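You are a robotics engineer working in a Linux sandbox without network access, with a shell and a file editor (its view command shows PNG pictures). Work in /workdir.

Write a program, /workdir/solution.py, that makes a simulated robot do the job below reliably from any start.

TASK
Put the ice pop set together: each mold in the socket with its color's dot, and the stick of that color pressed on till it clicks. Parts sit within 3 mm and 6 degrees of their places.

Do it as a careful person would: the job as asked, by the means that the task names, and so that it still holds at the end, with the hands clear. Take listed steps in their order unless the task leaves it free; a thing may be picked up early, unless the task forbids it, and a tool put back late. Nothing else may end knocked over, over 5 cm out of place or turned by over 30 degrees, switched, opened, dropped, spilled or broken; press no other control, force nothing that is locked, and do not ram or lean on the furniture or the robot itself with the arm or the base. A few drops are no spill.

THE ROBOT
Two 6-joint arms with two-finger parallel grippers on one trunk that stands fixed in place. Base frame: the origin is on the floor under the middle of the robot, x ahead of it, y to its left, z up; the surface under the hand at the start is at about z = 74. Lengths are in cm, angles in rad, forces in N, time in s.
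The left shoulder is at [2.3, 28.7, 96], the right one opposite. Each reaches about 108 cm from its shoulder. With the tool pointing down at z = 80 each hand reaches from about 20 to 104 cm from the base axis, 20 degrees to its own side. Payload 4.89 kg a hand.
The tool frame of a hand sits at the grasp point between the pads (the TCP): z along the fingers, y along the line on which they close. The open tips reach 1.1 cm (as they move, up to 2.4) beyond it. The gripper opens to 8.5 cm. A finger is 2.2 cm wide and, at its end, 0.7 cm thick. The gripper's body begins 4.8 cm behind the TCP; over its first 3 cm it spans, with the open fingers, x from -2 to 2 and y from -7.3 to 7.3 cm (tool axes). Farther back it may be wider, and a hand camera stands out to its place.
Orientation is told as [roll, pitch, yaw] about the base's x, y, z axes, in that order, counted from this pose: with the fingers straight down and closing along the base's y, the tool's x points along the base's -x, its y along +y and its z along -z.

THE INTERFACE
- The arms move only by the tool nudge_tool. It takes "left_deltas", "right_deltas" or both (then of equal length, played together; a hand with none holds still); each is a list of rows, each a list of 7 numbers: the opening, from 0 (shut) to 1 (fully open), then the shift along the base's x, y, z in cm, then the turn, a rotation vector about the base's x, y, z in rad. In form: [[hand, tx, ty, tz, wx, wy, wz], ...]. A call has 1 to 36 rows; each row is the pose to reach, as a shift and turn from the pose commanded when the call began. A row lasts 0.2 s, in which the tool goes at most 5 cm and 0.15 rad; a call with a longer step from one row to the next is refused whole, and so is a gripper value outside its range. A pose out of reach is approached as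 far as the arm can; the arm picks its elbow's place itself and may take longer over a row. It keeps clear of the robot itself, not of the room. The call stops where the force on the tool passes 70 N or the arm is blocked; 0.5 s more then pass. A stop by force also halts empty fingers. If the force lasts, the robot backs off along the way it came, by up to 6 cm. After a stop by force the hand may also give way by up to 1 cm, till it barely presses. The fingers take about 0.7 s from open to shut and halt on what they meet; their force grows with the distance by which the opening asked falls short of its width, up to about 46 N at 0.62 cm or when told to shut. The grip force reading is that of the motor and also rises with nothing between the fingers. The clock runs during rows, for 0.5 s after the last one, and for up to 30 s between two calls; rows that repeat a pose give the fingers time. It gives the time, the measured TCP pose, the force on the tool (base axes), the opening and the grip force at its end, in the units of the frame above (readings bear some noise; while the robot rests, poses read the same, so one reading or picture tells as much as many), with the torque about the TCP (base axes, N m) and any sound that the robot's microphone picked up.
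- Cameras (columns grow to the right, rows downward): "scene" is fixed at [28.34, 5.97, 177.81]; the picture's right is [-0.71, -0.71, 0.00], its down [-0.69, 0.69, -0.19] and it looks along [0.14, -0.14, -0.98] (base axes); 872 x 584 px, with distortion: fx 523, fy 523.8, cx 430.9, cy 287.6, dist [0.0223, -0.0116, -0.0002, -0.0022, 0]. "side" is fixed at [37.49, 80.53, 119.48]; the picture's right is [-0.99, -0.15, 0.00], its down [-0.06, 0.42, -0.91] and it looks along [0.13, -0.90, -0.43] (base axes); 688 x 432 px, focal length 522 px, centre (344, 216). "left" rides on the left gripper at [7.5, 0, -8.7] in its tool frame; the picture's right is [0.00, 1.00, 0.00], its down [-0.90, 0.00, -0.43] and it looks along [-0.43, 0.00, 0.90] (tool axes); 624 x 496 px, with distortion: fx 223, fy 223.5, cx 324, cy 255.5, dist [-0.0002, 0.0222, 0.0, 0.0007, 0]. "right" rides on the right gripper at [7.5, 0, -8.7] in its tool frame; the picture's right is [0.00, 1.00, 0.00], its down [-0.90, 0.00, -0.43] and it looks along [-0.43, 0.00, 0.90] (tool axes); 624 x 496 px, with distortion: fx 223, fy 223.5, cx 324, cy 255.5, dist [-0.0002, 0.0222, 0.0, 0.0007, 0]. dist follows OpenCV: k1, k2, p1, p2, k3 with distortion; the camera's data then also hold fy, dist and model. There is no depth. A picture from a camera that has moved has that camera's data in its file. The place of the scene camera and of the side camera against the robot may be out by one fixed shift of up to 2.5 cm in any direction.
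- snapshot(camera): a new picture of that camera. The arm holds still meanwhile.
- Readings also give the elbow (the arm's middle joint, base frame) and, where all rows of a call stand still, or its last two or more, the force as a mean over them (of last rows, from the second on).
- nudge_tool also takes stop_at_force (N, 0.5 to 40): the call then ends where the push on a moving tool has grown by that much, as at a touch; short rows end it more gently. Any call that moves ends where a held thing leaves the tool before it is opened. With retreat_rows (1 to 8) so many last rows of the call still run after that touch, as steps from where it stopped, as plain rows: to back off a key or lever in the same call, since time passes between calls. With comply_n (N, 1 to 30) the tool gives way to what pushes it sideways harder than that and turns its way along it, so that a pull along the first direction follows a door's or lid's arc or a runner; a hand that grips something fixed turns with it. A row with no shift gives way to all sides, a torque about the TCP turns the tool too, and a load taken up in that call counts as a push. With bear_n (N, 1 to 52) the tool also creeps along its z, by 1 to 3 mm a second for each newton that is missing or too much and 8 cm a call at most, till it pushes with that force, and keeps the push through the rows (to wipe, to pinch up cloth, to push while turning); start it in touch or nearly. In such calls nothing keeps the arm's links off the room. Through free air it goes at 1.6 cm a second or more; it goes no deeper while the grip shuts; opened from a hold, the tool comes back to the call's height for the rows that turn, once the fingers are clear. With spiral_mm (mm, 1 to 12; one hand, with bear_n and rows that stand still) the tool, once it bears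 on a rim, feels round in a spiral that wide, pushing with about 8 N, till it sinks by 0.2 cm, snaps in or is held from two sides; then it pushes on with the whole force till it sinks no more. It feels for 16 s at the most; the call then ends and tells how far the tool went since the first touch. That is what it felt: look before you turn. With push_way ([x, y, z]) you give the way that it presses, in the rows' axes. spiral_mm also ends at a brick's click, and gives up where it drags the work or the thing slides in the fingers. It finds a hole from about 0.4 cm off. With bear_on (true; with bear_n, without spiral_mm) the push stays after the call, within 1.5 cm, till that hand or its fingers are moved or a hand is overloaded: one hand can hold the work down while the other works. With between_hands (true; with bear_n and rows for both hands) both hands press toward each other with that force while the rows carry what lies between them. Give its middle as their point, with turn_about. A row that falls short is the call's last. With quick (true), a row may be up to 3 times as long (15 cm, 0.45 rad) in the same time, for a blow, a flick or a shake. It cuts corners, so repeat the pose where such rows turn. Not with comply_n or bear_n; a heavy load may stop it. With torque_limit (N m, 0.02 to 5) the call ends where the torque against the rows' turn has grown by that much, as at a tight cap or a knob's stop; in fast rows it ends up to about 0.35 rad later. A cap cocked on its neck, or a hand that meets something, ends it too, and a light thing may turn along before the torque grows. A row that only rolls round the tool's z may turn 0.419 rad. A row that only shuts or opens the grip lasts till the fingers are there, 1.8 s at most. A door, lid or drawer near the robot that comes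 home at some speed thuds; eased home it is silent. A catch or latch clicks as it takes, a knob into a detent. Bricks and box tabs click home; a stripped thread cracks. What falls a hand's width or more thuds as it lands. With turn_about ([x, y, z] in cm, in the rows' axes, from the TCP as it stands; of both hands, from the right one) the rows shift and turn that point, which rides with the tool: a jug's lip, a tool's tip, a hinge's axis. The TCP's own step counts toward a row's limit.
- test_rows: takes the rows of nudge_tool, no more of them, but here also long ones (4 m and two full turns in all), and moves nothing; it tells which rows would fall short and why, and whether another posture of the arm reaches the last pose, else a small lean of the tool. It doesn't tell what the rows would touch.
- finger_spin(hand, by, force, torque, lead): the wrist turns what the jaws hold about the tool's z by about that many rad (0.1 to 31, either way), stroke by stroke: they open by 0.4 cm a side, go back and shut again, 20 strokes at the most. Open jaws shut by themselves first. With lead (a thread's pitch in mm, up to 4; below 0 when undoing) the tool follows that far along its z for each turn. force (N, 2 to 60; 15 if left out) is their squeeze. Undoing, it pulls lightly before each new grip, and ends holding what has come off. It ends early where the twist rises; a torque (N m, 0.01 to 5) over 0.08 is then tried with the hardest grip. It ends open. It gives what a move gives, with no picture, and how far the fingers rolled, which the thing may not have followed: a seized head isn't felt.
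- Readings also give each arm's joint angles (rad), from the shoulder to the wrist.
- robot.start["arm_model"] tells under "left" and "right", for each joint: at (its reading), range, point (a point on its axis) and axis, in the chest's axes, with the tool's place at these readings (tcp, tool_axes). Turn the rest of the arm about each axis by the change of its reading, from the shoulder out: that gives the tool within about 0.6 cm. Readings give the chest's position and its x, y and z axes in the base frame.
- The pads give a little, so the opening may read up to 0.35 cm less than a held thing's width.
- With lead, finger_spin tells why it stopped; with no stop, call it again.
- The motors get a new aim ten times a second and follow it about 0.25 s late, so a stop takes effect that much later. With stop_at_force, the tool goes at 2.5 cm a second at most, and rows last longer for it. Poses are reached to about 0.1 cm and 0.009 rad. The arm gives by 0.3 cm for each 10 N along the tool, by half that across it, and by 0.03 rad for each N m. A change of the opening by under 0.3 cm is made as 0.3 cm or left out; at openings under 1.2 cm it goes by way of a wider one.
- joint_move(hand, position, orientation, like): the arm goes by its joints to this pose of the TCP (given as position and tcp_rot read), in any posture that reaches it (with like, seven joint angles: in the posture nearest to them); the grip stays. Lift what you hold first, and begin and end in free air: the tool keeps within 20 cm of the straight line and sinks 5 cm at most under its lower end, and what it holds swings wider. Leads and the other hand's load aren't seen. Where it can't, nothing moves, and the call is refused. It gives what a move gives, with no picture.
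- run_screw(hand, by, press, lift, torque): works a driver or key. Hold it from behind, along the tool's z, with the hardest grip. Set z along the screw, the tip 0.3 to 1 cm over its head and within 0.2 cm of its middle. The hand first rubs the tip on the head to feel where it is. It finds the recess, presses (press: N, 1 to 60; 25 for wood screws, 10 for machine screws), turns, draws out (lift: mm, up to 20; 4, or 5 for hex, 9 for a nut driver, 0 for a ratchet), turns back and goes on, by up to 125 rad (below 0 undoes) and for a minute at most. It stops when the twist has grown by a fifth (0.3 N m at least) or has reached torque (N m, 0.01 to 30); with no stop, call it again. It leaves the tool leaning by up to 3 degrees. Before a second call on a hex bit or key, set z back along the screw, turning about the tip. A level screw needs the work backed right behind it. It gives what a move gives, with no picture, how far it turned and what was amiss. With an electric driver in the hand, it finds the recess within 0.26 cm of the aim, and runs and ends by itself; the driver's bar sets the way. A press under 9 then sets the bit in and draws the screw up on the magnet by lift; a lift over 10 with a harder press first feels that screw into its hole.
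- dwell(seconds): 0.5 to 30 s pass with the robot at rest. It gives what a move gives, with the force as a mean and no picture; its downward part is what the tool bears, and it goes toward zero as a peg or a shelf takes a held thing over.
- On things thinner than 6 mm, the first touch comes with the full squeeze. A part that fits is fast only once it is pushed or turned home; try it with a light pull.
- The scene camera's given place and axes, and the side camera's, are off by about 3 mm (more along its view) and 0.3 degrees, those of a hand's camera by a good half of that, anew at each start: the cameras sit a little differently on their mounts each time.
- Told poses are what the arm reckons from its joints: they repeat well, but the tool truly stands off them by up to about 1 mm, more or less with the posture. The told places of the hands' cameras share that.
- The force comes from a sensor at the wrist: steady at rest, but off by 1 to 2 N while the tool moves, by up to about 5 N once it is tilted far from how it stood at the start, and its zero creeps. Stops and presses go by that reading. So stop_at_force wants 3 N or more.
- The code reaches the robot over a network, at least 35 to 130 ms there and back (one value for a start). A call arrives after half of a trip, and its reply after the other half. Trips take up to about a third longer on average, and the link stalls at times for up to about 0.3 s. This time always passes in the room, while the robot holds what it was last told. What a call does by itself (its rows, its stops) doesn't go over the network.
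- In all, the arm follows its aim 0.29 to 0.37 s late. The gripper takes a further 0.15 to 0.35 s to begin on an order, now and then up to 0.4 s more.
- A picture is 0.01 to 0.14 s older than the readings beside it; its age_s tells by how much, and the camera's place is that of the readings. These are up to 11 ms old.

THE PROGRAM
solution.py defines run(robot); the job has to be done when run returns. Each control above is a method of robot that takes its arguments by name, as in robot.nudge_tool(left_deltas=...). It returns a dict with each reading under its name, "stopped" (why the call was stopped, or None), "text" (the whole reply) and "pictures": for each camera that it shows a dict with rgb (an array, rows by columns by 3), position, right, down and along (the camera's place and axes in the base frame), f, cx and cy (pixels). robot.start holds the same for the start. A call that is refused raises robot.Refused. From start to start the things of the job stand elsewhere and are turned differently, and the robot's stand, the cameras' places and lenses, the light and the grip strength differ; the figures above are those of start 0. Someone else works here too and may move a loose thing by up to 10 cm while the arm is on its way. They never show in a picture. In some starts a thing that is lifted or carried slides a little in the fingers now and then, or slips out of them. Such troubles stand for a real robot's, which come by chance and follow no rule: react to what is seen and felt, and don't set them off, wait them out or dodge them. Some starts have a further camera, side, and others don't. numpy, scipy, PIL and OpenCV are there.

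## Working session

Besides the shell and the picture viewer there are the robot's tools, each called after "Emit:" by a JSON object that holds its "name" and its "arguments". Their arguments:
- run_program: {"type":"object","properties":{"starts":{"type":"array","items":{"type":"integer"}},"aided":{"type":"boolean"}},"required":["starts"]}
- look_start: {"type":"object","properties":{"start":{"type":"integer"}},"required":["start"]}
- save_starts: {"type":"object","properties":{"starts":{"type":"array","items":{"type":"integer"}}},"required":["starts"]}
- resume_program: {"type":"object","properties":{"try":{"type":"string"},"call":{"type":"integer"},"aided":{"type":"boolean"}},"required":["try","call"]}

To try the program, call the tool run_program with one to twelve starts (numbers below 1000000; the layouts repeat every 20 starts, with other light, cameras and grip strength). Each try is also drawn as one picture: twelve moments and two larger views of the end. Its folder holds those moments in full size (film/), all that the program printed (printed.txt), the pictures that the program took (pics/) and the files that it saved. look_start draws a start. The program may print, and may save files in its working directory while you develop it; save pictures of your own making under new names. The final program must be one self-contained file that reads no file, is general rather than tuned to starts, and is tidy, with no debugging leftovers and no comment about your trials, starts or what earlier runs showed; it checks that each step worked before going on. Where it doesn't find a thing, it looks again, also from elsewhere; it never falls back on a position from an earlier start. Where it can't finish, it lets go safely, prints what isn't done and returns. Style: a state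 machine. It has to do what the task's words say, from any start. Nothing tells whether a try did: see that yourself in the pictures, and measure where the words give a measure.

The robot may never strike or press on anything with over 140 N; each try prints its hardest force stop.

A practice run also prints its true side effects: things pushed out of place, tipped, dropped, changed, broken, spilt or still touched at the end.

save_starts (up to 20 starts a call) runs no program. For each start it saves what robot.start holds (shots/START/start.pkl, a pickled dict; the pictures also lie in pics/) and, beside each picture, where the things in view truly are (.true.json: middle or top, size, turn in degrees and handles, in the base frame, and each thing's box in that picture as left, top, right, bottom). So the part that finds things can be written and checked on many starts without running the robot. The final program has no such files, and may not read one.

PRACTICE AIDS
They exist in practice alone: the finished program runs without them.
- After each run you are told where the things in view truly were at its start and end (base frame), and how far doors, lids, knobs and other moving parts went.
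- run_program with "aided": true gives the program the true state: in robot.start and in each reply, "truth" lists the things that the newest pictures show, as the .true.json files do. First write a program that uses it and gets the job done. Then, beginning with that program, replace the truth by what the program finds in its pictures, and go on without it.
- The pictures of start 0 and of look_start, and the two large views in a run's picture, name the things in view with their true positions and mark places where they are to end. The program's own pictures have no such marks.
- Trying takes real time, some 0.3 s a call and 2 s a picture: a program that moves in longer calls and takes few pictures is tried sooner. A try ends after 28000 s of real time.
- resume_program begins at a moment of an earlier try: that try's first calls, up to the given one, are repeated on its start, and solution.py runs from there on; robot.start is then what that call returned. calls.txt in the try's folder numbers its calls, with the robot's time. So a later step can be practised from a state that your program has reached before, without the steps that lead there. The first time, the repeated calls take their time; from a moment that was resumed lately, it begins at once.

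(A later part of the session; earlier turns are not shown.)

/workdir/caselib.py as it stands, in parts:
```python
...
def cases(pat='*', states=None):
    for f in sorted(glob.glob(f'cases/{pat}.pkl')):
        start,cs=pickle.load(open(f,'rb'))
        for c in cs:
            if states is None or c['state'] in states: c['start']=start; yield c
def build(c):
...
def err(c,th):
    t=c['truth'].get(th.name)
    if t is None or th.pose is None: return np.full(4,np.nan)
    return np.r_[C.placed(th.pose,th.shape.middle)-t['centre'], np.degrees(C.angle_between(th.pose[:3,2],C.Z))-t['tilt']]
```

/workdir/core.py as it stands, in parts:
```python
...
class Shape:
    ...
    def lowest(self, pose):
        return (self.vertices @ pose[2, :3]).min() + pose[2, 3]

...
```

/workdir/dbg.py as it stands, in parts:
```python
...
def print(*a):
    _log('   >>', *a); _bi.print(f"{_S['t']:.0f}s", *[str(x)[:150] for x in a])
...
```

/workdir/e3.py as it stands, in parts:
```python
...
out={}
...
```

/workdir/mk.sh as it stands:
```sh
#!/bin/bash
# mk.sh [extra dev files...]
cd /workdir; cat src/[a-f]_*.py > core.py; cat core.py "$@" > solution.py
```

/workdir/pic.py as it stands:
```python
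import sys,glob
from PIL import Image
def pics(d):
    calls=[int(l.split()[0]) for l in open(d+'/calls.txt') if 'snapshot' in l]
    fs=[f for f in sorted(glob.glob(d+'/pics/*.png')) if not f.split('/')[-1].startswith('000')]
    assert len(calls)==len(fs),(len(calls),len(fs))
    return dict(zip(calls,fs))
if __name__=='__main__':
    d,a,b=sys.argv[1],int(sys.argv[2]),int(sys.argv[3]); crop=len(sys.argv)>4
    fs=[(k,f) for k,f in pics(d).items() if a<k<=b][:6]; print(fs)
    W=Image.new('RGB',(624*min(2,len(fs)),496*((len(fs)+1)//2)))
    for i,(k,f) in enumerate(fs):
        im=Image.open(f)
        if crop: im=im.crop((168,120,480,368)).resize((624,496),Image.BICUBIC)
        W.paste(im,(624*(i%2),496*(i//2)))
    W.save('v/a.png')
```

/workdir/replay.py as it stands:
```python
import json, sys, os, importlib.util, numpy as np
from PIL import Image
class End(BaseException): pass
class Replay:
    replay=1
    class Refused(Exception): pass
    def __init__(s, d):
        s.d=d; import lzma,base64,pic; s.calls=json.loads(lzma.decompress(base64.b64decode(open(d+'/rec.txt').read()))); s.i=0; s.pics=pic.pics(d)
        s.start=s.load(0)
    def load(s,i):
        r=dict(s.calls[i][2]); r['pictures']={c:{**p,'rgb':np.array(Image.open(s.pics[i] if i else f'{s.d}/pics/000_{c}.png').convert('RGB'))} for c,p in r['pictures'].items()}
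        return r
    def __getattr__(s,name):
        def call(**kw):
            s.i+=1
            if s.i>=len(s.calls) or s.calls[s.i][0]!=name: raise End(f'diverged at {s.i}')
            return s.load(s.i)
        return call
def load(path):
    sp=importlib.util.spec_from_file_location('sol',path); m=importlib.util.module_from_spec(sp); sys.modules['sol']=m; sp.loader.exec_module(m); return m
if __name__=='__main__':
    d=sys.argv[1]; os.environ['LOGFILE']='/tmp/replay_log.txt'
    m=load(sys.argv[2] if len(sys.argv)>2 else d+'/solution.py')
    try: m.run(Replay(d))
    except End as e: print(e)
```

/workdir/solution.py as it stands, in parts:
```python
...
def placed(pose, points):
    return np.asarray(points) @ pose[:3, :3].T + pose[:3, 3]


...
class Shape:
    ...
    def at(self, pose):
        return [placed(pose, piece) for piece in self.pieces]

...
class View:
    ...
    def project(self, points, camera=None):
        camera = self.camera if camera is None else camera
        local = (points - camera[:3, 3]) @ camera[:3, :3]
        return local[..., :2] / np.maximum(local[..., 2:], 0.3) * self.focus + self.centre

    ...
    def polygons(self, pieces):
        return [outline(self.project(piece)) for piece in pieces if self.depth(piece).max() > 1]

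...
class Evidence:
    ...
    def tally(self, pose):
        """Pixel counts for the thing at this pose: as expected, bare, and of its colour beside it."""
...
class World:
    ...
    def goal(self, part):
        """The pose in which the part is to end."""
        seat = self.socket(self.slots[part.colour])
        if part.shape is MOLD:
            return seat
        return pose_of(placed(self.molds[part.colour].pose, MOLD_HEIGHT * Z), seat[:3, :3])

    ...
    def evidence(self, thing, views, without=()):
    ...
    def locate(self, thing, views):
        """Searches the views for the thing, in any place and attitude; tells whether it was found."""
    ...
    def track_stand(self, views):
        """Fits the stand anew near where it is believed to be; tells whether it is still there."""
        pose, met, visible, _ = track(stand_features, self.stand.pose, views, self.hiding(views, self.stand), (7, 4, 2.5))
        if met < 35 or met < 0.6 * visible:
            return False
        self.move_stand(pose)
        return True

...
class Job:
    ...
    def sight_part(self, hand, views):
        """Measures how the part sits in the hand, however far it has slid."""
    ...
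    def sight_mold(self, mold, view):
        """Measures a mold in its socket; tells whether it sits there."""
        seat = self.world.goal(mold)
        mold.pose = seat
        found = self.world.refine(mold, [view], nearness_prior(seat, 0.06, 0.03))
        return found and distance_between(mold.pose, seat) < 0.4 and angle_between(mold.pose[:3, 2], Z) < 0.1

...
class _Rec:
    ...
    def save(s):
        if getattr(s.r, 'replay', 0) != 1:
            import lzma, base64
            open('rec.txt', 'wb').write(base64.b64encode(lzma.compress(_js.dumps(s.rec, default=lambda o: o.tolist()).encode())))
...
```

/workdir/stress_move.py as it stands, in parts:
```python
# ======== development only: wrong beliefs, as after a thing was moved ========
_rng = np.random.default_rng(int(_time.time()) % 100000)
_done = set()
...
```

Emit:
{"name": "resume_program", "arguments": {"try": "010_start17", "call": 147, "aided": true}}

```text
start 17: the program ran to its end; ended at 806 s after 361 calls; force stops 0; side effects: none; picture: runs/015_start17/film.png
truly, at the start (base frame, cm): ice pop stand middle [48.2, 2.3, 75.8], turned -99.0 degrees; red ice pop mold middle [68.2, -9.7, 78.2], turned -169.0 degrees; yellow ice pop mold middle [66.2, 26.1, 78.2], turned -178.0 degrees; green ice pop mold middle [71.2, 10.7, 78.2], turned -148.0 degrees; blue ice pop mold middle [41.6, 21.8, 78.2], turned -33.0 degrees; yellow ice pop stick middle [70.7, -32.5, 76.6], turned -44.0 degrees; green ice pop stick middle [66.3, 1.0, 76.6], turned 39.0 degrees; red ice pop stick middle [46.8, -19.3, 76.6], turned 51.0 degrees; blue ice pop stick middle [47.8, -43.0, 76.6], turned -100.0 degrees; ice pop leaflet middle [86.2, 13.1, 87.3], turned -92.0 degrees; drying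 block middle [63.0, -30.9, 77.0], turned -89.0 degrees
truly, at the end (base frame, cm): ice pop stand middle [48.2, 2.4, 75.8], turned -99.0 degrees; red ice pop mold middle [49.5, 5.4, 79.0], turned 162.0 degrees; yellow ice pop mold middle [47.6, -7.0, 79.0], turned 36.0 degrees; green ice pop mold middle [50.4, 11.6, 79.0], turned -160.0 degrees; blue ice pop mold middle [48.6, -0.7, 79.0], turned -141.0 degrees; yellow ice pop stick middle [47.6, -7.0, 82.6], turned -99.0 degrees; green ice pop stick middle [50.4, 11.6, 82.6], turned -99.0 degrees; red ice pop stick middle [49.5, 5.4, 82.6], turned -99.0 degrees; blue ice pop stick middle [48.6, -0.7, 82.6], turned -99.0 degrees; drying block middle [63.0, -30.9, 77.0], turned -89.0 degrees; ice pop leaflet middle [86.2, 13.1, 87.3], turned -92.0 degrees
326s pick: the blue mold slipped out of the left hand
384s dragged yellow mold stroke [ 1.72 -3.89  0.  ] moved [-0.94 -3.64  0.03]
501s dragged red stick stroke [ 3.29 -2.69  0.  ] moved [ 3.36 -1.13  0.03]
583s dragged green stick stroke [-2.93  3.08  0.  ] moved [-1.33  1.19  0.04]
657s dragged yellow stick stroke [ 3.12 -2.88  0.  ] moved [ 1.84 -2.03 -0.35]
733s dragged blue stick stroke [-4.19  0.72  0.  ] moved [-3.32 -0.76  0.14]
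806s The ice pop set is put together.
806s end 805.7 calls 361 cpu 40.933187836
```

```bash
cd /workdir && ./mk.sh dbg.py stress_move.py && python -c "import solution"
```

```text
(no output)
```

Emit:
{"name": "run_program", "arguments": {"starts": [2,5,9,12,15], "aided": true}}

```text
start 2: the program ran to its end; ended at 428 s after 287 calls; force stops 0; side effects: none; picture: runs/016_start2/film.png
truly, at the start (base frame, cm): ice pop stand middle [65.0, -4.0, 75.8], turned -92.0 degrees; red ice pop mold middle [49.7, -6.2, 78.2], turned 30.0 degrees; yellow ice pop mold middle [76.9, -1.2, 78.2], turned -103.0 degrees; green ice pop mold middle [86.3, 16.5, 78.2], turned -143.0 degrees; blue ice pop mold middle [61.3, 24.6, 78.2], turned -150.0 degrees; yellow ice pop stick middle [78.7, -42.9, 76.6], turned -119.0 degrees; green ice pop stick middle [77.2, -23.1, 76.6], turned 37.0 degrees; red ice pop stick middle [54.4, -51.1, 76.6], turned 14.0 degrees; blue ice pop stick middle [50.0, -29.2, 76.6], turned 128.0 degrees; drying block middle [68.0, -34.0, 77.0], turned -90.0 degrees; ice pop leaflet middle [94.5, -11.8, 87.3], turned -93.0 degrees
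truly, at the end (base frame, cm): ice pop stand middle [64.9, -4.0, 75.8], turned -93.0 degrees; red ice pop mold middle [65.9, -0.8, 79.0], turned 13.0 degrees; yellow ice pop mold middle [65.3, -13.4, 79.0], turned 77.0 degrees; green ice pop mold middle [66.1, 5.4, 79.0], turned -9.0 degrees; blue ice pop mold middle [65.6, -6.9, 79.0], turned 176.0 degrees; yellow ice pop stick middle [65.3, -13.4, 82.6], turned 88.0 degrees; green ice pop stick middle [66.1, 5.4, 82.6], turned -92.0 degrees; red ice pop stick middle [65.9, -0.8, 82.6], turned -92.0 degrees; blue ice pop stick middle [65.6, -6.9, 82.6], turned 87.0 degrees; drying block middle [68.0, -34.0, 77.0], turned -90.0 degrees
65s STRESS approach green mold [-2.73  7.63 -0.58]
80s STRESS stand [-1.48  5.97 -0.31]
191s STRESS stand [ 3.81  0.81 -0.37]
221s STRESS approach green stick [-4.33  7.88  0.12]
230s STRESS close_in green stick [0.31 5.04 0.43]
290s STRESS approach yellow stick [-1.23  2.96 -0.26]
329s STRESS stand [-2.03  3.23 -0.13]
358s STRESS approach blue stick [ 2.8  -2.62  0.04]
428s The ice pop set is put together.
428s end 427.5 calls 287 cpu 22.147108431

start 5: the program ran to its end; ended at 385 s after 271 calls; force stops 0; side effects: none; picture: runs/016_start5/film.png
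truly, at the start (base frame, cm): ice pop stand middle [61.8, 4.1, 75.8], turned 0.0 degrees; red ice pop mold middle [84.7, 22.9, 78.2], turned 127.0 degrees; yellow ice pop mold middle [70.8, 15.7, 78.2], turned -119.0 degrees; green ice pop mold middle [76.8, 33.2, 78.2], turned 177.0 degrees; blue ice pop mold middle [59.6, 24.6, 78.2], turned -78.0 degrees; yellow ice pop stick middle [80.5, 7.9, 76.6], turned -132.0 degrees; green ice pop stick middle [70.9, -15.0, 76.6], turned -163.0 degrees; red ice pop stick middle [58.0, -8.0, 76.6], turned 95.0 degrees; blue ice pop stick middle [90.4, -30.2, 76.5], turned -3.0 degrees; drying block middle [73.0, -34.0, 77.0], turned -90.0 degrees
truly, at the end (base frame, cm): ice pop stand middle [61.8, 4.1, 75.8], turned 0.0 degrees; red ice pop mold middle [58.7, 5.0, 79.0], turned 135.0 degrees; yellow ice pop mold middle [71.2, 4.9, 79.0], turned -133.0 degrees; green ice pop mold middle [52.6, 4.9, 79.0], turned -151.0 degrees; blue ice pop mold middle [64.7, 4.9, 79.0], turned -91.0 degrees; yellow ice pop stick middle [71.2, 4.9, 82.6], turned 180.0 degrees; green ice pop stick middle [52.6, 4.9, 82.6], turned -180.0 degrees; red ice pop stick middle [58.7, 5.0, 82.6], turned -180.0 degrees; blue ice pop stick middle [64.7, 4.9, 82.6], turned -180.0 degrees; drying block middle [73.0, -34.0, 77.0], turned -90.0 degrees
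69s STRESS approach green mold [-2.73  7.63 -0.58]
84s STRESS stand [-2.14  2.39 -0.35]
108s STRESS stand [-4.47  5.56  0.05]
233s STRESS stand [-2.65 -2.22 -0.15]
272s pick: the left hand did not get the yellow stick
385s The ice pop set is put together.
385s end 384.8 calls 271 cpu 22.535498222

start 9: the program ran to its end; ended at 423 s after 283 calls; force stops 0; side effects: none; picture: runs/016_start9/film.png
truly, at the start (base frame, cm): ice pop stand middle [51.4, 8.9, 75.8], turned -92.0 degrees; red ice pop mold middle [50.3, 33.1, 78.2], turned 134.0 degrees; yellow ice pop mold middle [66.8, 36.4, 78.2], turned -120.0 degrees; green ice pop mold middle [40.2, 7.0, 78.2], turned 47.0 degrees; blue ice pop mold middle [58.0, 34.5, 78.2], turned -100.0 degrees; yellow ice pop stick middle [66.7, 17.5, 76.6], turned -8.0 degrees; green ice pop stick middle [35.7, -21.8, 76.6], turned -144.0 degrees; red ice pop stick middle [64.7, -18.1, 76.6], turned 131.0 degrees; blue ice pop stick middle [46.8, -14.8, 76.6], turned -122.0 degrees; drying block middle [58.0, -19.0, 77.0], turned -90.0 degrees; ice pop leaflet middle [84.4, 1.3, 87.3], turned -89.0 degrees
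truly, at the end (base frame, cm): ice pop stand middle [51.4, 8.9, 75.8], turned -92.0 degrees; red ice pop mold middle [52.3, 12.1, 79.0], turned -156.0 degrees; yellow ice pop mold middle [51.8, -0.5, 79.0], turned 56.0 degrees; green ice pop mold middle [52.4, 18.2, 79.0], turned 52.0 degrees; blue ice pop mold middle [52.0, 5.7, 79.0], turned -129.0 degrees; yellow ice pop stick middle [39.0, -6.1, 79.3], turned 90.0 degrees; green ice pop stick middle [52.4, 18.2, 82.6], turned -92.0 degrees; red ice pop stick middle [52.3, 12.1, 82.6], turned -92.0 degrees; blue ice pop stick middle [52.0, 5.7, 82.6], turned 88.0 degrees; drying block middle [57.9, -19.0, 77.0], turned -90.0 degrees; ice pop leaflet middle [84.4, 1.3, 87.3], turned -89.0 degrees
36s STRESS approach red mold [-0.97 -4.54  0.3 ]
53s STRESS stand [4.41 0.26 0.32]
92s STRESS close_in yellow mold [ 7.72 -5.64 -0.26]
148s STRESS approach red stick [ 4.54 -4.68 -0.02]
182s STRESS stand [-3.07  3.57 -0.14]
202s STRESS approach green stick [-0.36  4.16 -0.03]
291s STRESS stand [-0.65  5.79  0.2 ]
298s insert: the yellow mold no longer sits in its socket
337s approach: there is no clear way to the yellow mold
423s Not done: yellow mold, yellow stick
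423s end 422.8 calls 283 cpu 46.752298427

start 12: the program ran to its end; ended at 375 s after 265 calls; force stops 0; side effects: none; picture: runs/016_start12/film.png
truly, at the start (base frame, cm): ice pop stand middle [70.1, -4.1, 75.8], turned -1.0 degrees; red ice pop mold middle [56.2, 13.9, 78.2], turned -79.0 degrees; yellow ice pop mold middle [77.0, 37.6, 78.2], turned 146.0 degrees; green ice pop mold middle [59.6, 27.2, 78.2], turned 96.0 degrees; blue ice pop mold middle [69.0, 16.4, 78.2], turned -170.0 degrees; yellow ice pop stick middle [55.4, -26.2, 76.5], turned 102.0 degrees; green ice pop stick middle [85.6, -14.8, 76.4], turned 114.0 degrees; red ice pop stick middle [68.7, -21.5, 79.9], turned -11.0 degrees; blue ice pop stick middle [85.2, -26.2, 76.6], turned 95.0 degrees; drying block middle [69.7, -33.7, 77.0], turned -89.0 degrees
truly, at the end (base frame, cm): ice pop stand middle [70.1, -4.1, 75.8], turned -1.0 degrees; red ice pop mold middle [67.2, -3.2, 79.0], turned -63.0 degrees; yellow ice pop mold middle [79.6, -3.4, 79.0], turned 102.0 degrees; green ice pop mold middle [60.8, -3.2, 79.0], turned 128.0 degrees; blue ice pop mold middle [73.4, -3.3, 79.0], turned 180.0 degrees; yellow ice pop stick middle [79.6, -3.4, 82.6], turned 179.0 degrees; green ice pop stick middle [60.8, -3.2, 82.6], turned 180.0 degrees; red ice pop stick middle [67.2, -3.2, 82.6], turned 0.0 degrees; blue ice pop stick middle [73.4, -3.3, 82.6], turned 179.0 degrees; drying block middle [69.7, -33.6, 77.0], turned -89.0 degrees
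70s STRESS approach green mold [-2.73  7.63 -0.58]
84s STRESS stand [-1.48  5.97 -0.31]
146s STRESS approach red stick [ 4.24  6.61 -0.56]
152s STRESS close_in red stick [-0.33  6.24 -0.11]
221s STRESS stand [-2.65 -2.22 -0.15]
375s The ice pop set is put together.
375s end 374.6 calls 265 cpu 20.028704128

start 15: the program ran to its end; ended at 406 s after 277 calls; force stops 0; side effects: none; picture: runs/016_start15/film.png
truly, at the start (base frame, cm): ice pop stand middle [40.7, 14.1, 75.8], turned 163.0 degrees; red ice pop mold middle [51.1, 26.3, 78.2], turned -5.0 degrees; yellow ice pop mold middle [68.2, 22.2, 78.2], turned -48.0 degrees; green ice pop mold middle [67.8, 33.3, 78.2], turned -123.0 degrees; blue ice pop mold middle [62.4, 11.6, 78.2], turned 80.0 degrees; yellow ice pop stick middle [59.1, -42.3, 76.6], turned -138.0 degrees; green ice pop stick middle [43.0, -18.7, 76.6], turned -120.0 degrees; red ice pop stick middle [67.6, -2.1, 76.6], turned -95.0 degrees; blue ice pop stick middle [46.5, -0.5, 76.6], turned -9.0 degrees; drying block middle [58.0, -19.0, 77.0], turned -90.0 degrees
truly, at the end (base frame, cm): ice pop stand middle [40.7, 14.1, 75.8], turned 163.0 degrees; red ice pop mold middle [43.5, 12.4, 79.0], turned -14.0 degrees; yellow ice pop mold middle [31.7, 15.9, 79.0], turned -40.0 degrees; green ice pop mold middle [49.3, 10.6, 79.0], turned -151.0 degrees; blue ice pop mold middle [37.5, 14.2, 79.0], turned 70.0 degrees; yellow ice pop stick middle [31.7, 15.9, 82.6], turned 164.0 degrees; green ice pop stick middle [49.3, 10.6, 82.6], turned 163.0 degrees; red ice pop stick middle [43.5, 12.4, 82.6], turned 163.0 degrees; blue ice pop stick middle [37.5, 14.2, 82.6], turned 164.0 degrees;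 drying block middle [58.0, -19.0, 77.0], turned -90.0 degrees
103s STRESS close_in yellow mold [ 2.5  -9.59 -0.12]
215s STRESS close_in green stick [-0.05  3.07 -0.14]
276s STRESS approach yellow stick [-3.74 -8.61  0.19]
310s STRESS stand [1.57 4.51 0.12]
374s STRESS stand [-0.61  3.56 -0.18]
406s The ice pop set is put together.
406s end 406.0 calls 277 cpu 21.443032288
```

```bash
cd /workdir && grep -n "" runs/016_start9/log.txt | sed -n '/yellow stick: .*HAND_OVER/,$p' | cut -c1-200 | grep -v "^[0-9]*:     \(stand\|leaf\|dry\|walls\)" | head -60; echo; grep -B6 -A6 "did not get" runs/016_start5/log.txt | cut -c1-200
```

```text
75:[257s #192-192 cpu 0.1] choose yellow stick: [66.82 17.59 76.39] tilt 106 err [ 0.12  0.09 -0.21] 0.0 | left HAND_OVER along -3.2 open 2.3 tilt 12
76:[261s #192-194 cpu 0.7] approach yellow stick: [66.95 17.5  76.55] tilt 107 err [ 0.25 -0.   -0.05] 0.6 | left HAND_OVER along -3.2 open 2.3 tilt 11
77:[264s #194-197 cpu 0.2] close_in yellow stick: [66.93 17.5  76.58] tilt 106 err [ 0.23 -0.   -0.02] 0.1 | left HAND_OVER along -3.2 open 2.3 tilt 12
78:[271s #197-201 cpu 0.0] pick left w 0.4 F [-0.5  0.1 -2. ] yellow stick: [66.92 17.48 92.74] tilt 106 err [ 0.22 -0.02  0.04] 1.4 in-tool [-3.07  0.    2.26] [-54.94   0.  ]
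79:[291s #201-212 cpu 0.5] hand_over right w 1.2 F [-1.5  0.5  1.5] yellow stick: [51.92 -9.9  93.98] tilt 51 err [ 0.02 -0.1   0.18] 0.3 in-tool [ 0.  -0.   3.1] [ 0. -0.]
80:   >> STRESS stand [-0.65  5.79  0.2 ]
81:[297s #212-215 cpu 0.3] carry right w 1.2 F [-0.3  0.1  0.4] yellow stick: [53.01  5.45 95.46] tilt 0 err [-0.09 -0.05  0.16] 0.4 in-tool [-0.08 -0.1   3.05] [-0.47  0.03]
82:[298s #215-217 cpu 0.3] insert right w 1.2 F [-0.2  0.7  0.3] yellow stick: [51.95  3.14 93.58] tilt 1 err [-0.05  0.04  0.18] 1.4 in-tool [-0.06 -0.09  3.08] [-1.63 -0.05]
83:   >> insert: the yellow mold no longer sits in its socket
84:[308s #217-225 cpu 0.3] recover right w 2.76 F [-0.5  0.3  0.1] yellow stick: [38.96 -6.18 79.33] tilt 2 err [-0.04 -0.08  0.03] 1.0
85:[308s #225-225 cpu 0.0] choose yellow stick: [38.96 -6.18 79.33] tilt 2 err [-0.04 -0.08  0.03] 1.0 | left HAND_OVER along -3.2 open 2.3 tilt 12
86:[318s #225-233 cpu 1.5] survey 
90:     yellow mold: [51.78 -0.42 79.22] tilt 0 err [-0.02  0.08  0.22] 0.3
91:     yellow stick: [38.99 -6.19 79.41] tilt 1 err [-0.01 -0.09  0.11] 0.7
92:     blue stick: [ 46.74 -14.86  76.74] tilt 108 err [-0.06 -0.06  0.14] 2.5
94:[318s #233-233 cpu 0.2] choose yellow mold: [51.78 -0.42 79.22] tilt 0 err [-0.02  0.08  0.22] 0.3 | right FIT along 8.5 open 6.0 tilt 0
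95:[322s #233-235 cpu 0.7] approach yellow mold: [51.11 -1.05 83.87] tilt 170 err [-0.69 -0.55  4.87] 169.7 | right HAND_OVER along 2.3 open 5.1 tilt 47
96:[326s #235-237 cpu 0.4] approach yellow mold: [53.04 -0.55 78.38] tilt 0 err [ 1.24 -0.05 -0.62] 0.2 | right FIT along 8.5 open 6.0 tilt 0
97:[329s #237-239 cpu 0.7] approach yellow mold: [51.16  0.13 84.04] tilt 170 err [-0.64  0.63  5.04] 170.5 | right HAND_OVER along 2.3 open 5.1 tilt 46
98:[334s #239-241 cpu 0.4] approach yellow mold: [51.73  0.47 78.42] tilt 0 err [-0.07  0.97 -0.58] 0.2 | right FIT along 8.5 open 6.0 tilt 0
99:[337s #241-243 cpu 7.7] approach right w 6.0 F [-0.6 -0.2  0.4] yellow mold: [52.57 18.32 78.25] tilt 0 err [ 0.77 18.82 -0.75] 0.0
100:   >> approach: there is no clear way to the yellow mold
101:[337s #243-243 cpu 0.0] recover right w 6.0 F [-0.6 -0.2  0.4] yellow mold: [52.57 18.32 78.25] tilt 0 err [ 0.77 18.82 -0.75] 0.0
102:[337s #243-243 cpu 7.3] choose blue stick: [ 46.74 -14.86  76.74] tilt 108 err [-0.06 -0.06  0.14] 2.5 | right HAND_OVER along -3.2 open 2.3 tilt 6
103:[354s #243-245 cpu 0.4] approach blue stick: [ 46.72 -14.81  76.53] tilt 106 err [-0.08 -0.01 -0.07] 0.3 | right HAND_OVER along -3.2 open 2.3 tilt 0
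104:[357s #245-248 cpu 0.2] close_in blue stick: [ 46.74 -14.75  76.58] tilt 107 err [-0.06  0.05 -0.02] 0.8 | right HAND_OVER along -3.2 open 2.3 tilt 1
105:[364s #248-252 cpu 0.0] pick right w 0.4 F [-0.5  0.4  0.2] blue stick: [ 46.72 -14.78  92.66] tilt 107 err [-0.08 -0.08  0.06] 0.7 in-tool [ 3.06 -0.    2.27] [54.86 -0.  ]
106:[382s #252-262 cpu 0.5] hand_over left w 1.2 F [ 2.   1.8 -3.5] blue stick: [59.99 -0.13 93.8 ] tilt 53 err [-0.01  0.07 -0.1 ] -0.1 in-tool [-0.   0.   3.1] [-0.  0.]
107:[393s #262-266 cpu 0.2] carry left w 1.2 F [-0.4 -0.5 -0.8] blue stick: [52.09  5.9  95.45] tilt 1 err [-0.01 -0.1   0.05] 1.3 in-tool [0.04 0.01 3.02] [-1.34  0.01]
108:[401s #266-271 cpu 0.1] insert left w 1.2 F [-0.2  0.4  0.8] blue stick: [52.18  5.84 82.83] tilt 0 err [ 0.08 -0.06  0.03] -0.9 in-tool [0.05 0.03 2.99] [-1.48  0.01]
109:      heard snap
110:[405s #271-275 cpu 0.0] press left w 1.2 F [-0.5  0.5 -1.2] blue stick: [52.11  5.79 82.75] tilt 0 err [ 0.01 -0.01  0.05] -0.8 in-tool [0.05 0.03 2.99] [-1.48  0.01]
111:[409s #275-279 cpu 0.1] release left w 2.56 F [ 0.  -0.1 -1.1] blue stick: [52.11  5.81 82.6 ] tilt 0 err [0.11 0.11 0.  ] 0.0
112:[409s #279-279 cpu 8.0] choose left w 2.56 F [ 0.  -0.1 -1.1] blue stick: [52.11  5.81 82.6 ] tilt 0 err [0.11 0.11 0.  ] 0.0
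113:[419s #279-281 cpu 0.1] inspect left w 8.48 F [-0.4 -0.4 -0.7] blue stick: [52.12  5.8  82.6 ] tilt 0 err [ 0.12  0.1  -0.  ] 0.0
114:   >> Not done: yellow mold, yellow stick
115:   >> end 422.8 calls 283 cpu 46.752298427

[258s #178-182 cpu 0.0] press left w 1.2 F [ 0.2 -0.2  0. ] green stick: [52.59  4.93 82.64] tilt 0 err [ 0.19  0.03 -0.06] -0.9 in-tool [-0.18  0.05  2.96] [-1.8   0.02]
[261s #182-186 cpu 0.1] release left w 2.56 F [ 0.4 -0.1  0.2] green stick: [52.62  4.97 82.6 ] tilt 0 err [0.12 0.07 0.  ] 0.0
[261s #186-186 cpu 0.1] choose yellow stick: [80.79  7.94 76.51] tilt 106 err [ 0.29  0.04 -0.09] 0.1 | left HAND_OVER along -3.2 open 2.3 tilt 15
[264s #186-188 cpu 0.7] approach yellow stick: [80.58  7.79 77.28] tilt 118 err [ 0.08 -0.11  0.68] 12.0 | left HAND_OVER along -3.2 open 2.3 tilt 14
[267s #188-191 cpu 0.2] close_in yellow stick: [80.39  7.72 77.6 ] tilt 125 err [-0.11 -0.18  1.  ] 18.6 | left HAND_OVER along -3.2 open 2.3 tilt 14
[272s #191-194 cpu 0.0] pick left w 2.28 F [ 1.1 -0.9  1.3] yellow stick: [80.39  7.72 77.6 ] tilt 125 err [-0.11 -0.18  1.  ] 18.6
   >> pick: the left hand did not get the yellow stick
[274s #194-195 cpu 0.0] recover left w 2.28 F [ 1.7 -0.7  0.9] yellow stick: [80.39  7.72 77.6 ] tilt 125 err [-0.11 -0.18  1.  ] 18.6
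[274s #195-195 cpu 0.1] choose yellow stick: [80.39  7.72 77.6 ] tilt 125 err [-0.11 -0.18  1.  ] 18.6 | left HAND_OVER along -3.2 open 2.3 tilt 2
[275s #195-197 cpu 0.3] approach yellow stick: [80.59  7.95 76.54] tilt 107 err [ 0.09  0.05 -0.06] 1.3 | left HAND_OVER along -3.2 open 2.3 tilt 3
[278s #197-200 cpu 0.2] close_in yellow stick: [80.58  7.99 76.6 ] tilt 108 err [0.08 0.09 0.  ] 1.6 | left HAND_OVER along -3.2 open 2.3 tilt 0
[285s #200-204 cpu 0.0] pick left w 0.4 F [ 0.4  0.1 -0.2] yellow stick: [80.59  7.99 92.66] tilt 108 err [0.09 0.09 0.06] 1.6 in-tool [3.05 0.   2.32] [54.61  0.  ]
[301s #204-214 cpu 0.3] hand_over right w 1.2 F [ 0.6 -0.3  2.8] yellow stick: [60.01 -0.08 93.95] tilt 52 err [ 0.01  0.02 -0.15] -1.0 in-tool [ 0.  -0.   3.1] [ 0. -0.]
```

```bash
cd /workdir && python pic.py runs/016_start9 212 237 c
```

```text
[(215, 'runs/016_start9/pics/248_right.png'), (217, 'runs/016_start9/pics/250_right.png'), (225, 'runs/016_start9/pics/259_right.png'), (227, 'runs/016_start9/pics/261_left.png'), (229, 'runs/016_start9/pics/263_left.png'), (231, 'runs/016_start9/pics/266_right.png')]
```

View /workdir/v/a.png

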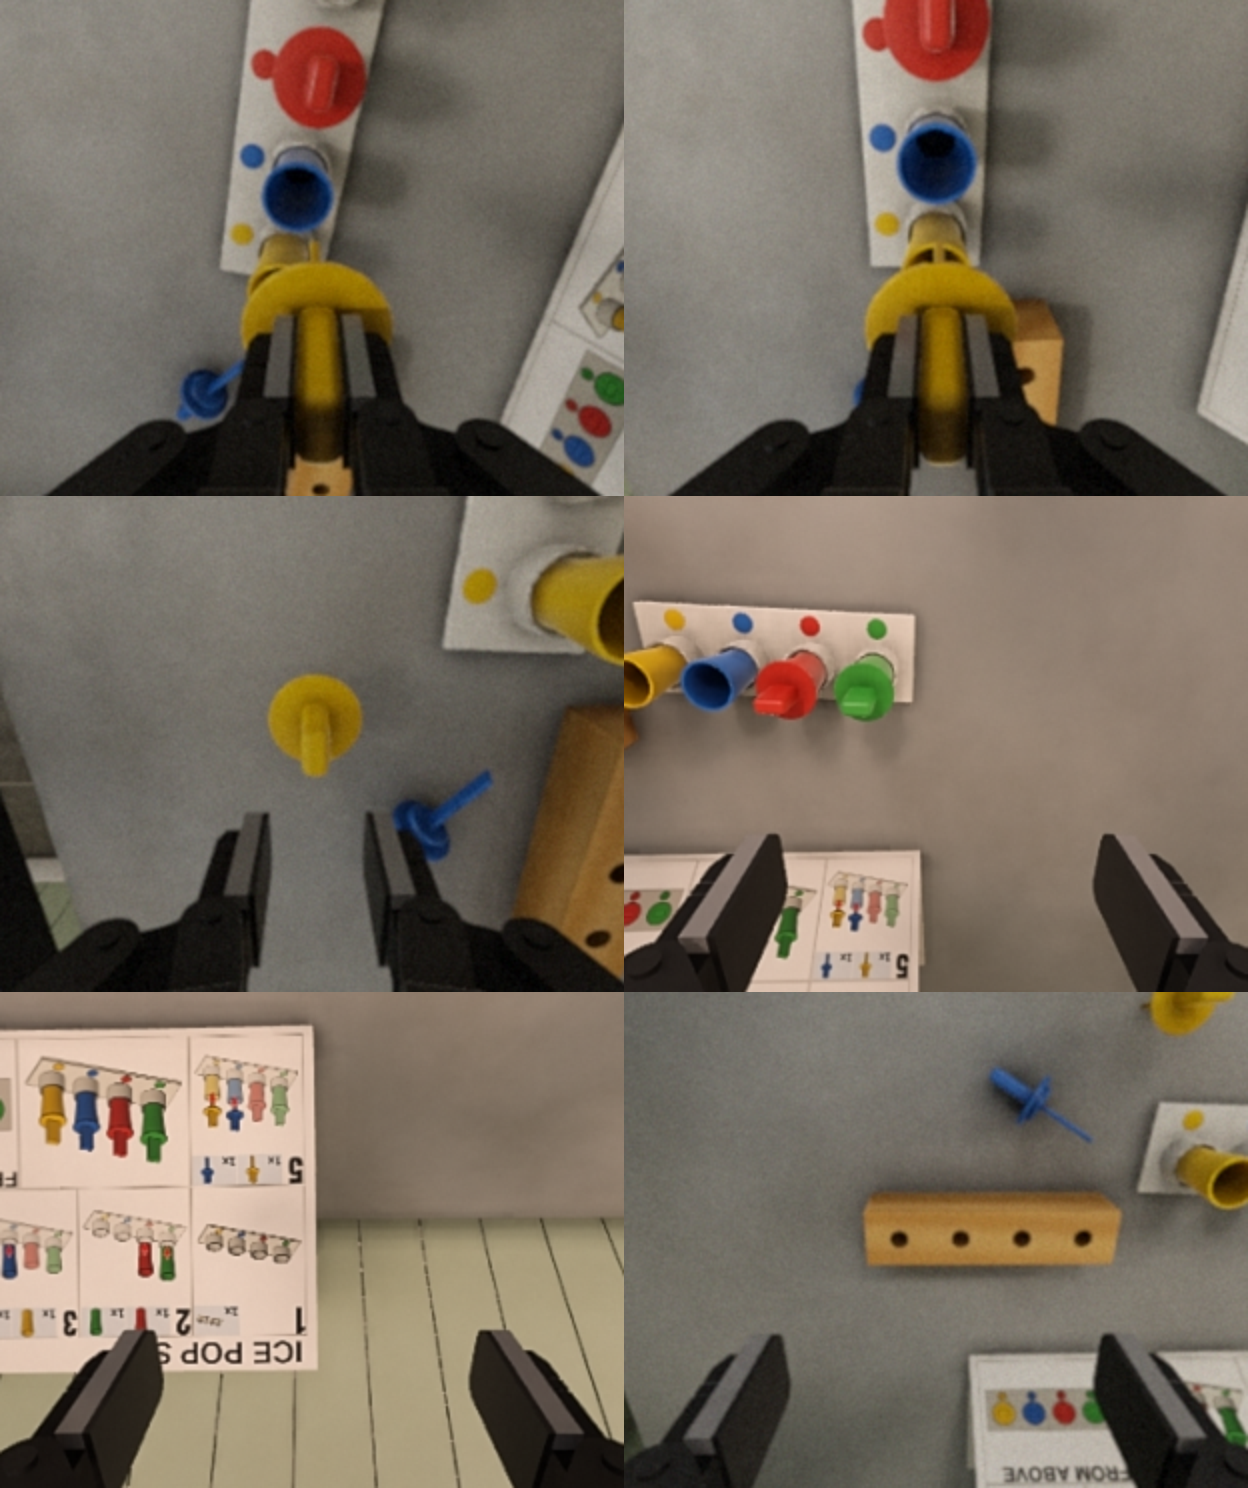

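```bash
cd /workdir && cat caselib.py dump.py e3.py
```

```text
import pickle, glob, numpy as np
from PIL import Image
import core as C
np.set_printoptions(precision=2, suppress=True, linewidth=200)
class Rb: pass
def cases(pat='*', states=None):
    for f in sorted(glob.glob(f'cases/{pat}.pkl')):
        start,cs=pickle.load(open(f,'rb'))
        for c in cs:
            if states is None or c['state'] in states: c['start']=start; yield c
def build(c):
    r=Rb(); r.start=c['start']; j=C.Job(r); w=j.world
    T={t.name:t for t in (w.stand,w.leaflet,w.block,*w.parts)}
    for n,(p,f) in c['things'].items(): T[n].pose=p; T[n].fitted=f
    w.slots=c['slots']; w.right_wall,w.back_wall=c['walls']
    for h in j.hands:
        s=c['hands'][h.name]; h.pose=h.aim=s['pose']; h.width=h.opening=s['width']; h.mount=s['mount']; h.hold(T.get(s['part']),s['pit'])
    h=j.hands[c['cam']=='right']; j.hand=h; j.part=T.get(c['part']); j.T=T
    v=C.View({**c['pic'],'rgb':np.array(Image.open(c['file']).convert('RGB'))},h)
    return j,h,v
def err(c,th):
    t=c['truth'].get(th.name)
    if t is None or th.pose is None: return np.full(4,np.nan)
    return np.r_[C.placed(th.pose,th.shape.middle)-t['centre'], np.degrees(C.angle_between(th.pose[:3,2],C.Z))-t['tilt']]
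import sys, os, pickle, inspect, copy, numpy as np
import replay
def dump(d):
    os.environ['LOGFILE']='/tmp/replay_log%d.txt'%os.getpid()
    m=replay.load(d+'/solution.py'); R=replay.Replay(d); out=[]
    old=m.Job.look
    def look(self,hand):
        v=old(self,hand); r=R.calls[R.i][2]
        st=[f.function for f in inspect.stack() if f.function.upper() in m.State.__members__]
        w=self.world
        out.append(dict(run=d,call=R.i,state=st[0],cam=hand.name,pic=r['pictures'][hand.name],file=R.pics[R.i],part=self.part and self.part.name,
          truth={t['name'].replace('ice pop ',''):t for t in r.get('truth',[])},
          hands={h.name:dict(pose=h.pose,width=h.width,mount=h.mount,part=h.part and h.part.name,pit=h.part_in_tool) for h in self.hands},
          things={t.name:(t.pose,t.fitted) for t in (w.stand,w.leaflet,w.block,*w.parts)},slots=dict(w.slots),walls=(w.right_wall,w.back_wall)))
        return v
    m.Job.look=look
    so=sys.stdout; sys.stdout=open(os.devnull,'w')
    try: m.run(R)
    except replay.End as e: print(e,file=so)
    sys.stdout=so
    start={k:v for k,v in R.start.items() if k!='pictures'}
    pickle.dump((start,out),open('cases/'+d.split('/')[-1]+'.pkl','wb')); print(d,len(out))
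for d in sys.argv[1:]: dump(d)
from caselib import *
import sys
out={}
for c in cases('*',('approach','pick')):
    j,h,v=build(c); p=j.part
    if c['state']=='approach': ok=j.world.locate(p,[v])
    else: ok=j.world.refine(p,[v])
    if not ok: print('not found',c['run'],c['call'],p.name); continue
    e=err(c,p); R=h.pose[:3,:3]
    mf=C.misfit(j.world.evidence(p,[v]),p.pose)
    row=np.r_[e[:3]@R,e[3],mf*100]
    out.setdefault((p.name.split()[1],c['state']),[]).append(row)
    if len(sys.argv)>1 and (np.abs(e[:3]).max()>0.3 or abs(e[3])>3.5 or mf>0.05): print(c['run'],c['call'],p.name,row)
for k,r in out.items():
    r=np.array(r); print(k,len(r),' mean',np.nanmean(r,0),' std ',np.nanstd(r,0))
```

```bash
cd /workdir && cat > seed.py <<'EOF'
import numpy as np,sys
tx,ty,tw=map(float,sys.argv[1:4])
for s in range(100000):
    u=np.random.default_rng(s).random(14)
    for k in range(12):
        a=u[k]*2*np.pi; d=3+7*u[k+1]
        if abs(d*np.cos(a)-tx)<.006 and abs(d*np.sin(a)-ty)<.006 and abs(-.6+1.2*u[k+2]-tw)<.006: print(s,k)
EOF
python seed.py -0.97 -4.54 0.3; python seed.py -2.73 7.63 -0.58
```

```text
66035 4
66036 4
```

```bash
cd /workdir && sed -i 's/default_rng(int(_time.time()) % 100000)/default_rng(66035)/' runs/016_start9/solution.py && sed -i 's/default_rng(int(_time.time()) % 100000)/default_rng(66036)/' runs/016_start{2,5,12,15}/solution.py && sed -i 's/h.hold(T.get(s\[.part.\]),s\[.pit.\])/h.part=T.get(s["part"]); h.part_in_tool=s["pit"]/' caselib.py && sed -i "s/'pick'/'close_in'/g" e3.py && (python dump.py runs/016_start9 runs/016_start2 runs/016_start12 runs/012_start0 runs/012_start17 runs/013_start17 & python dump.py runs/016_start5 runs/016_start15 runs/012_start16 runs/012_start19 runs/014_start17 runs/015_start17; wait)
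cat > show.py <<'EOF'
from caselib import *
import sys, cv2
COL={'red':(255,0,0),'green':(0,255,0),'blue':(0,0,255),'yellow':(255,255,0),'wood':(160,90,20)}
def panel(c,v,things=(),size=150,centre=None):
    rgb=np.array(Image.open(c['file']).convert('RGB')); m=np.zeros_like(rgb); m[v.plain]=110
    for k,col in COL.items(): m[v.masks[k]]=col
    m[v.blind]=m[v.blind]//3
    if centre is None: centre=v.project(C.placed(things[0].pose,things[0].shape.middle))
    x0,y0=np.clip(np.array(centre)-size/2,0,np.array([624,496])-size).astype(int); k=420/size; out=[]
    for im in (rgb,m):
        im=cv2.resize(im[y0:y0+size,x0:x0+size],(420,420),interpolation=cv2.INTER_NEAREST if im is m else cv2.INTER_CUBIC)
        for t in things:
            if t.pose is not None and im is not rgb:
                for p in v.polygons(t.shape.at(t.pose)): cv2.polylines(im,[((p-(x0,y0)+.5)*k).astype(np.int32)],True,(255,0,255),1)
        out.append(im)
    return np.vstack(out)
def get(run,call): return next(c for c in cases(run) if c['call']==call)
EOF
cat > t2.py <<'EOF'
from show import *
P=[]
c=get('016_start9',217); j,h,v=build(c); m=j.T['yellow mold']; j.sight_part(h,[v]); j.world.track_stand([v]); print(j.sight_mold(m,v), j.world.evidence(m,[v])[0].tally(m.pose)); P.append(panel(c,v,[m],100))
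for k in (235,237):
    c=get('016_start9',k); j,h,v=build(c); m=j.T['yellow mold']; ctr=v.project(np.array(c['truth']['yellow mold']['centre'])); ev=j.world.evidence(m,[v]); print('seat',ev[0].tally(j.world.goal(m))); j.world.locate(m,[v]); print(err(c,m),ev[0].tally(m.pose)); P.append(panel(c,v,[m],100,ctr))
Image.fromarray(np.hstack(P)).save('v/a.png')
EOF
python t2.py
```

```text
runs/016_start5 69
diverged at 55
runs/016_start15 21
runs/012_start16 68
runs/012_start19 65
runs/016_start9 78
runs/016_start2 73
runs/016_start12 69
runs/012_start0 61
runs/012_start17 61
False [ 0. 19.  0.]
seat [1405.    0.   78.]
[ -0.69  -0.55   4.87 169.67] [1444.    9.   47.]
seat [1787.    0.   14.]
[ 1.24 -0.05 -0.62  0.16] [1688.    0.   86.]Traceback (most recent call last):
  File "/workdir/dump.py", line 23, in <module>
    for d in sys.argv[1:]: dump(d)
                           ~~~~^^^
  File "/workdir/dump.py", line 5, in dump
    m=replay.load(d+'/solution.py'); R=replay.Replay(d); out=[]
                                       ~~~~~~~~~~~~~^^^
  File "/workdir/replay.py", line 8, in __init__
    s.d=d; import lzma,base64,pic; s.calls=json.loads(lzma.decompress(base64.b64decode(open(d+'/rec.txt').read()))); s.i=0; s.pics=pic.pics(d)
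                                                                                                                                   ~~~~~~~~^^^
  File "/workdir/pic.py", line 6, in pics
    assert len(calls)==len(fs),(len(calls),len(fs))
           ^^^^^^^^^^^^^^^^^^^
AssertionError: (122, 78)
Traceback (most recent call last):
  File "/workdir/dump.py", line 23, in <module>
    for d in sys.argv[1:]: dump(d)
                           ~~~~^^^
  File "/workdir/dump.py", line 5, in dump
    m=replay.load(d+'/solution.py'); R=replay.Replay(d); out=[]
                                       ~~~~~~~~~~~~~^^^
  File "/workdir/replay.py", line 8, in __init__
    s.d=d; import lzma,base64,pic; s.calls=json.loads(lzma.decompress(base64.b64decode(open(d+'/rec.txt').read()))); s.i=0; s.pics=pic.pics(d)
                                                                                                                                   ~~~~~~~~^^^
  File "/workdir/pic.py", line 6, in pics
    assert len(calls)==len(fs),(len(calls),len(fs))
           ^^^^^^^^^^^^^^^^^^^
AssertionError: (100, 70)
```

View /workdir/v/a.png

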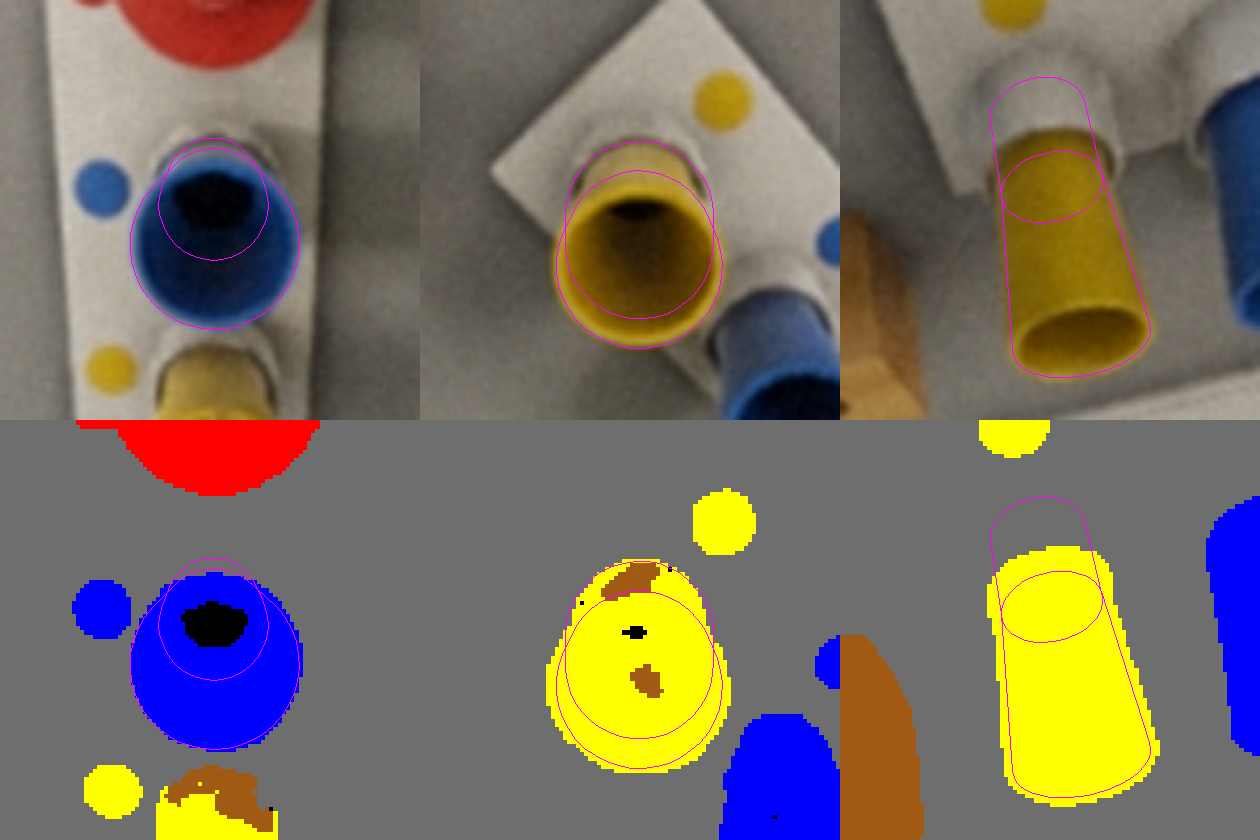

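```bash
cd /workdir && cat > t2.py <<'EOF'
from show import *
P=[]; V=[]
for k in (188,191,197):
    c=get('016_start5',k); j,h,v=build(c); m=j.T['yellow stick']; ctr=v.project(np.array(c['truth']['yellow stick']['centre'])); ev=j.world.evidence(m,[v]); print('before',err(c,m),ev[0].tally(m.pose)); j.world.locate(m,[v]); print(err(c,m),ev[0].tally(m.pose),m.shape.lowest(m.pose)); P.append(panel(c,v,[m],130,ctr))
Image.fromarray(np.hstack(P)).save('v/a.png')
EOF
python t2.py
```

```text
before [ 0.29  0.04 -0.09  0.13] [894.   0. 196.]
[ 0.08 -0.11  0.68 11.97] [1032.    7.   60.] 73.99253317853868Traceback (most recent call last):
  File "/workdir/t2.py", line 4, in <module>
    c=get('016_start5',k); j,h,v=build(c); m=j.T['yellow stick']; ctr=v.project(np.array(c['truth']['yellow stick']['centre'])); ev=j.world.evidence(m,[v]); print('before',err(c,m),ev[0].tally(m.pose)); j.world.locate(m,[v]); print(err(c,m),ev[0].tally(m.pose),m.shape.lowest(m.pose)); P.append(panel(c,v,[m],130,ctr))
  File "/workdir/show.py", line 17, in get
    def get(run,call): return next(c for c in cases(run) if c['call']==call)
                              ~~~~^^^^^^^^^^^^^^^^^^^^^^^^^^^^^^^^^^^^^^^^^^
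StopIteration
```

View /workdir/v/a.png

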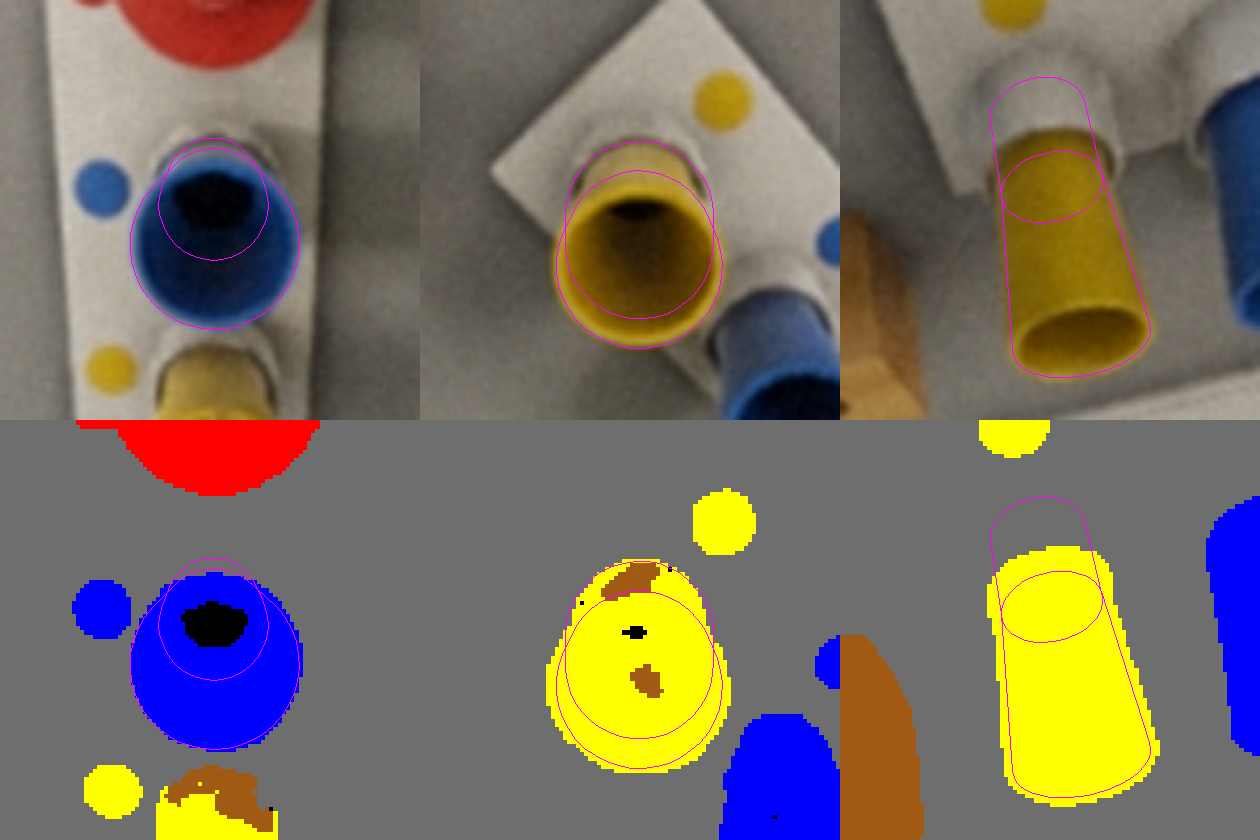

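```bash
cd /workdir && python - <<'EOF'
from show import *
print([(c['call'],c['state']) for c in cases('016_start5') if 186<c['call']<200])
EOF
sed -i 's/(188,191,197)/(188,190,197)/' t2.py && python t2.py
```

```text
[(188, 'approach'), (190, 'close_in'), (197, 'approach'), (199, 'close_in')]
before [ 0.29  0.04 -0.09  0.13] [894.   0. 196.]
[ 0.08 -0.11  0.68 11.97] [1032.    7.   60.] 73.99253317853868
before [ 0.08 -0.11  0.68 11.97] [1964.   65.  391.]
[ 0.12  0.14 -0.02  0.57] [2288.    0.   72.] 74.04370150713503
before [-0.11 -0.18  1.   18.55] [1018.   61.   82.]
[ 0.09  0.05 -0.06  1.34] [960.   0.  39.] 73.99415558063022
```

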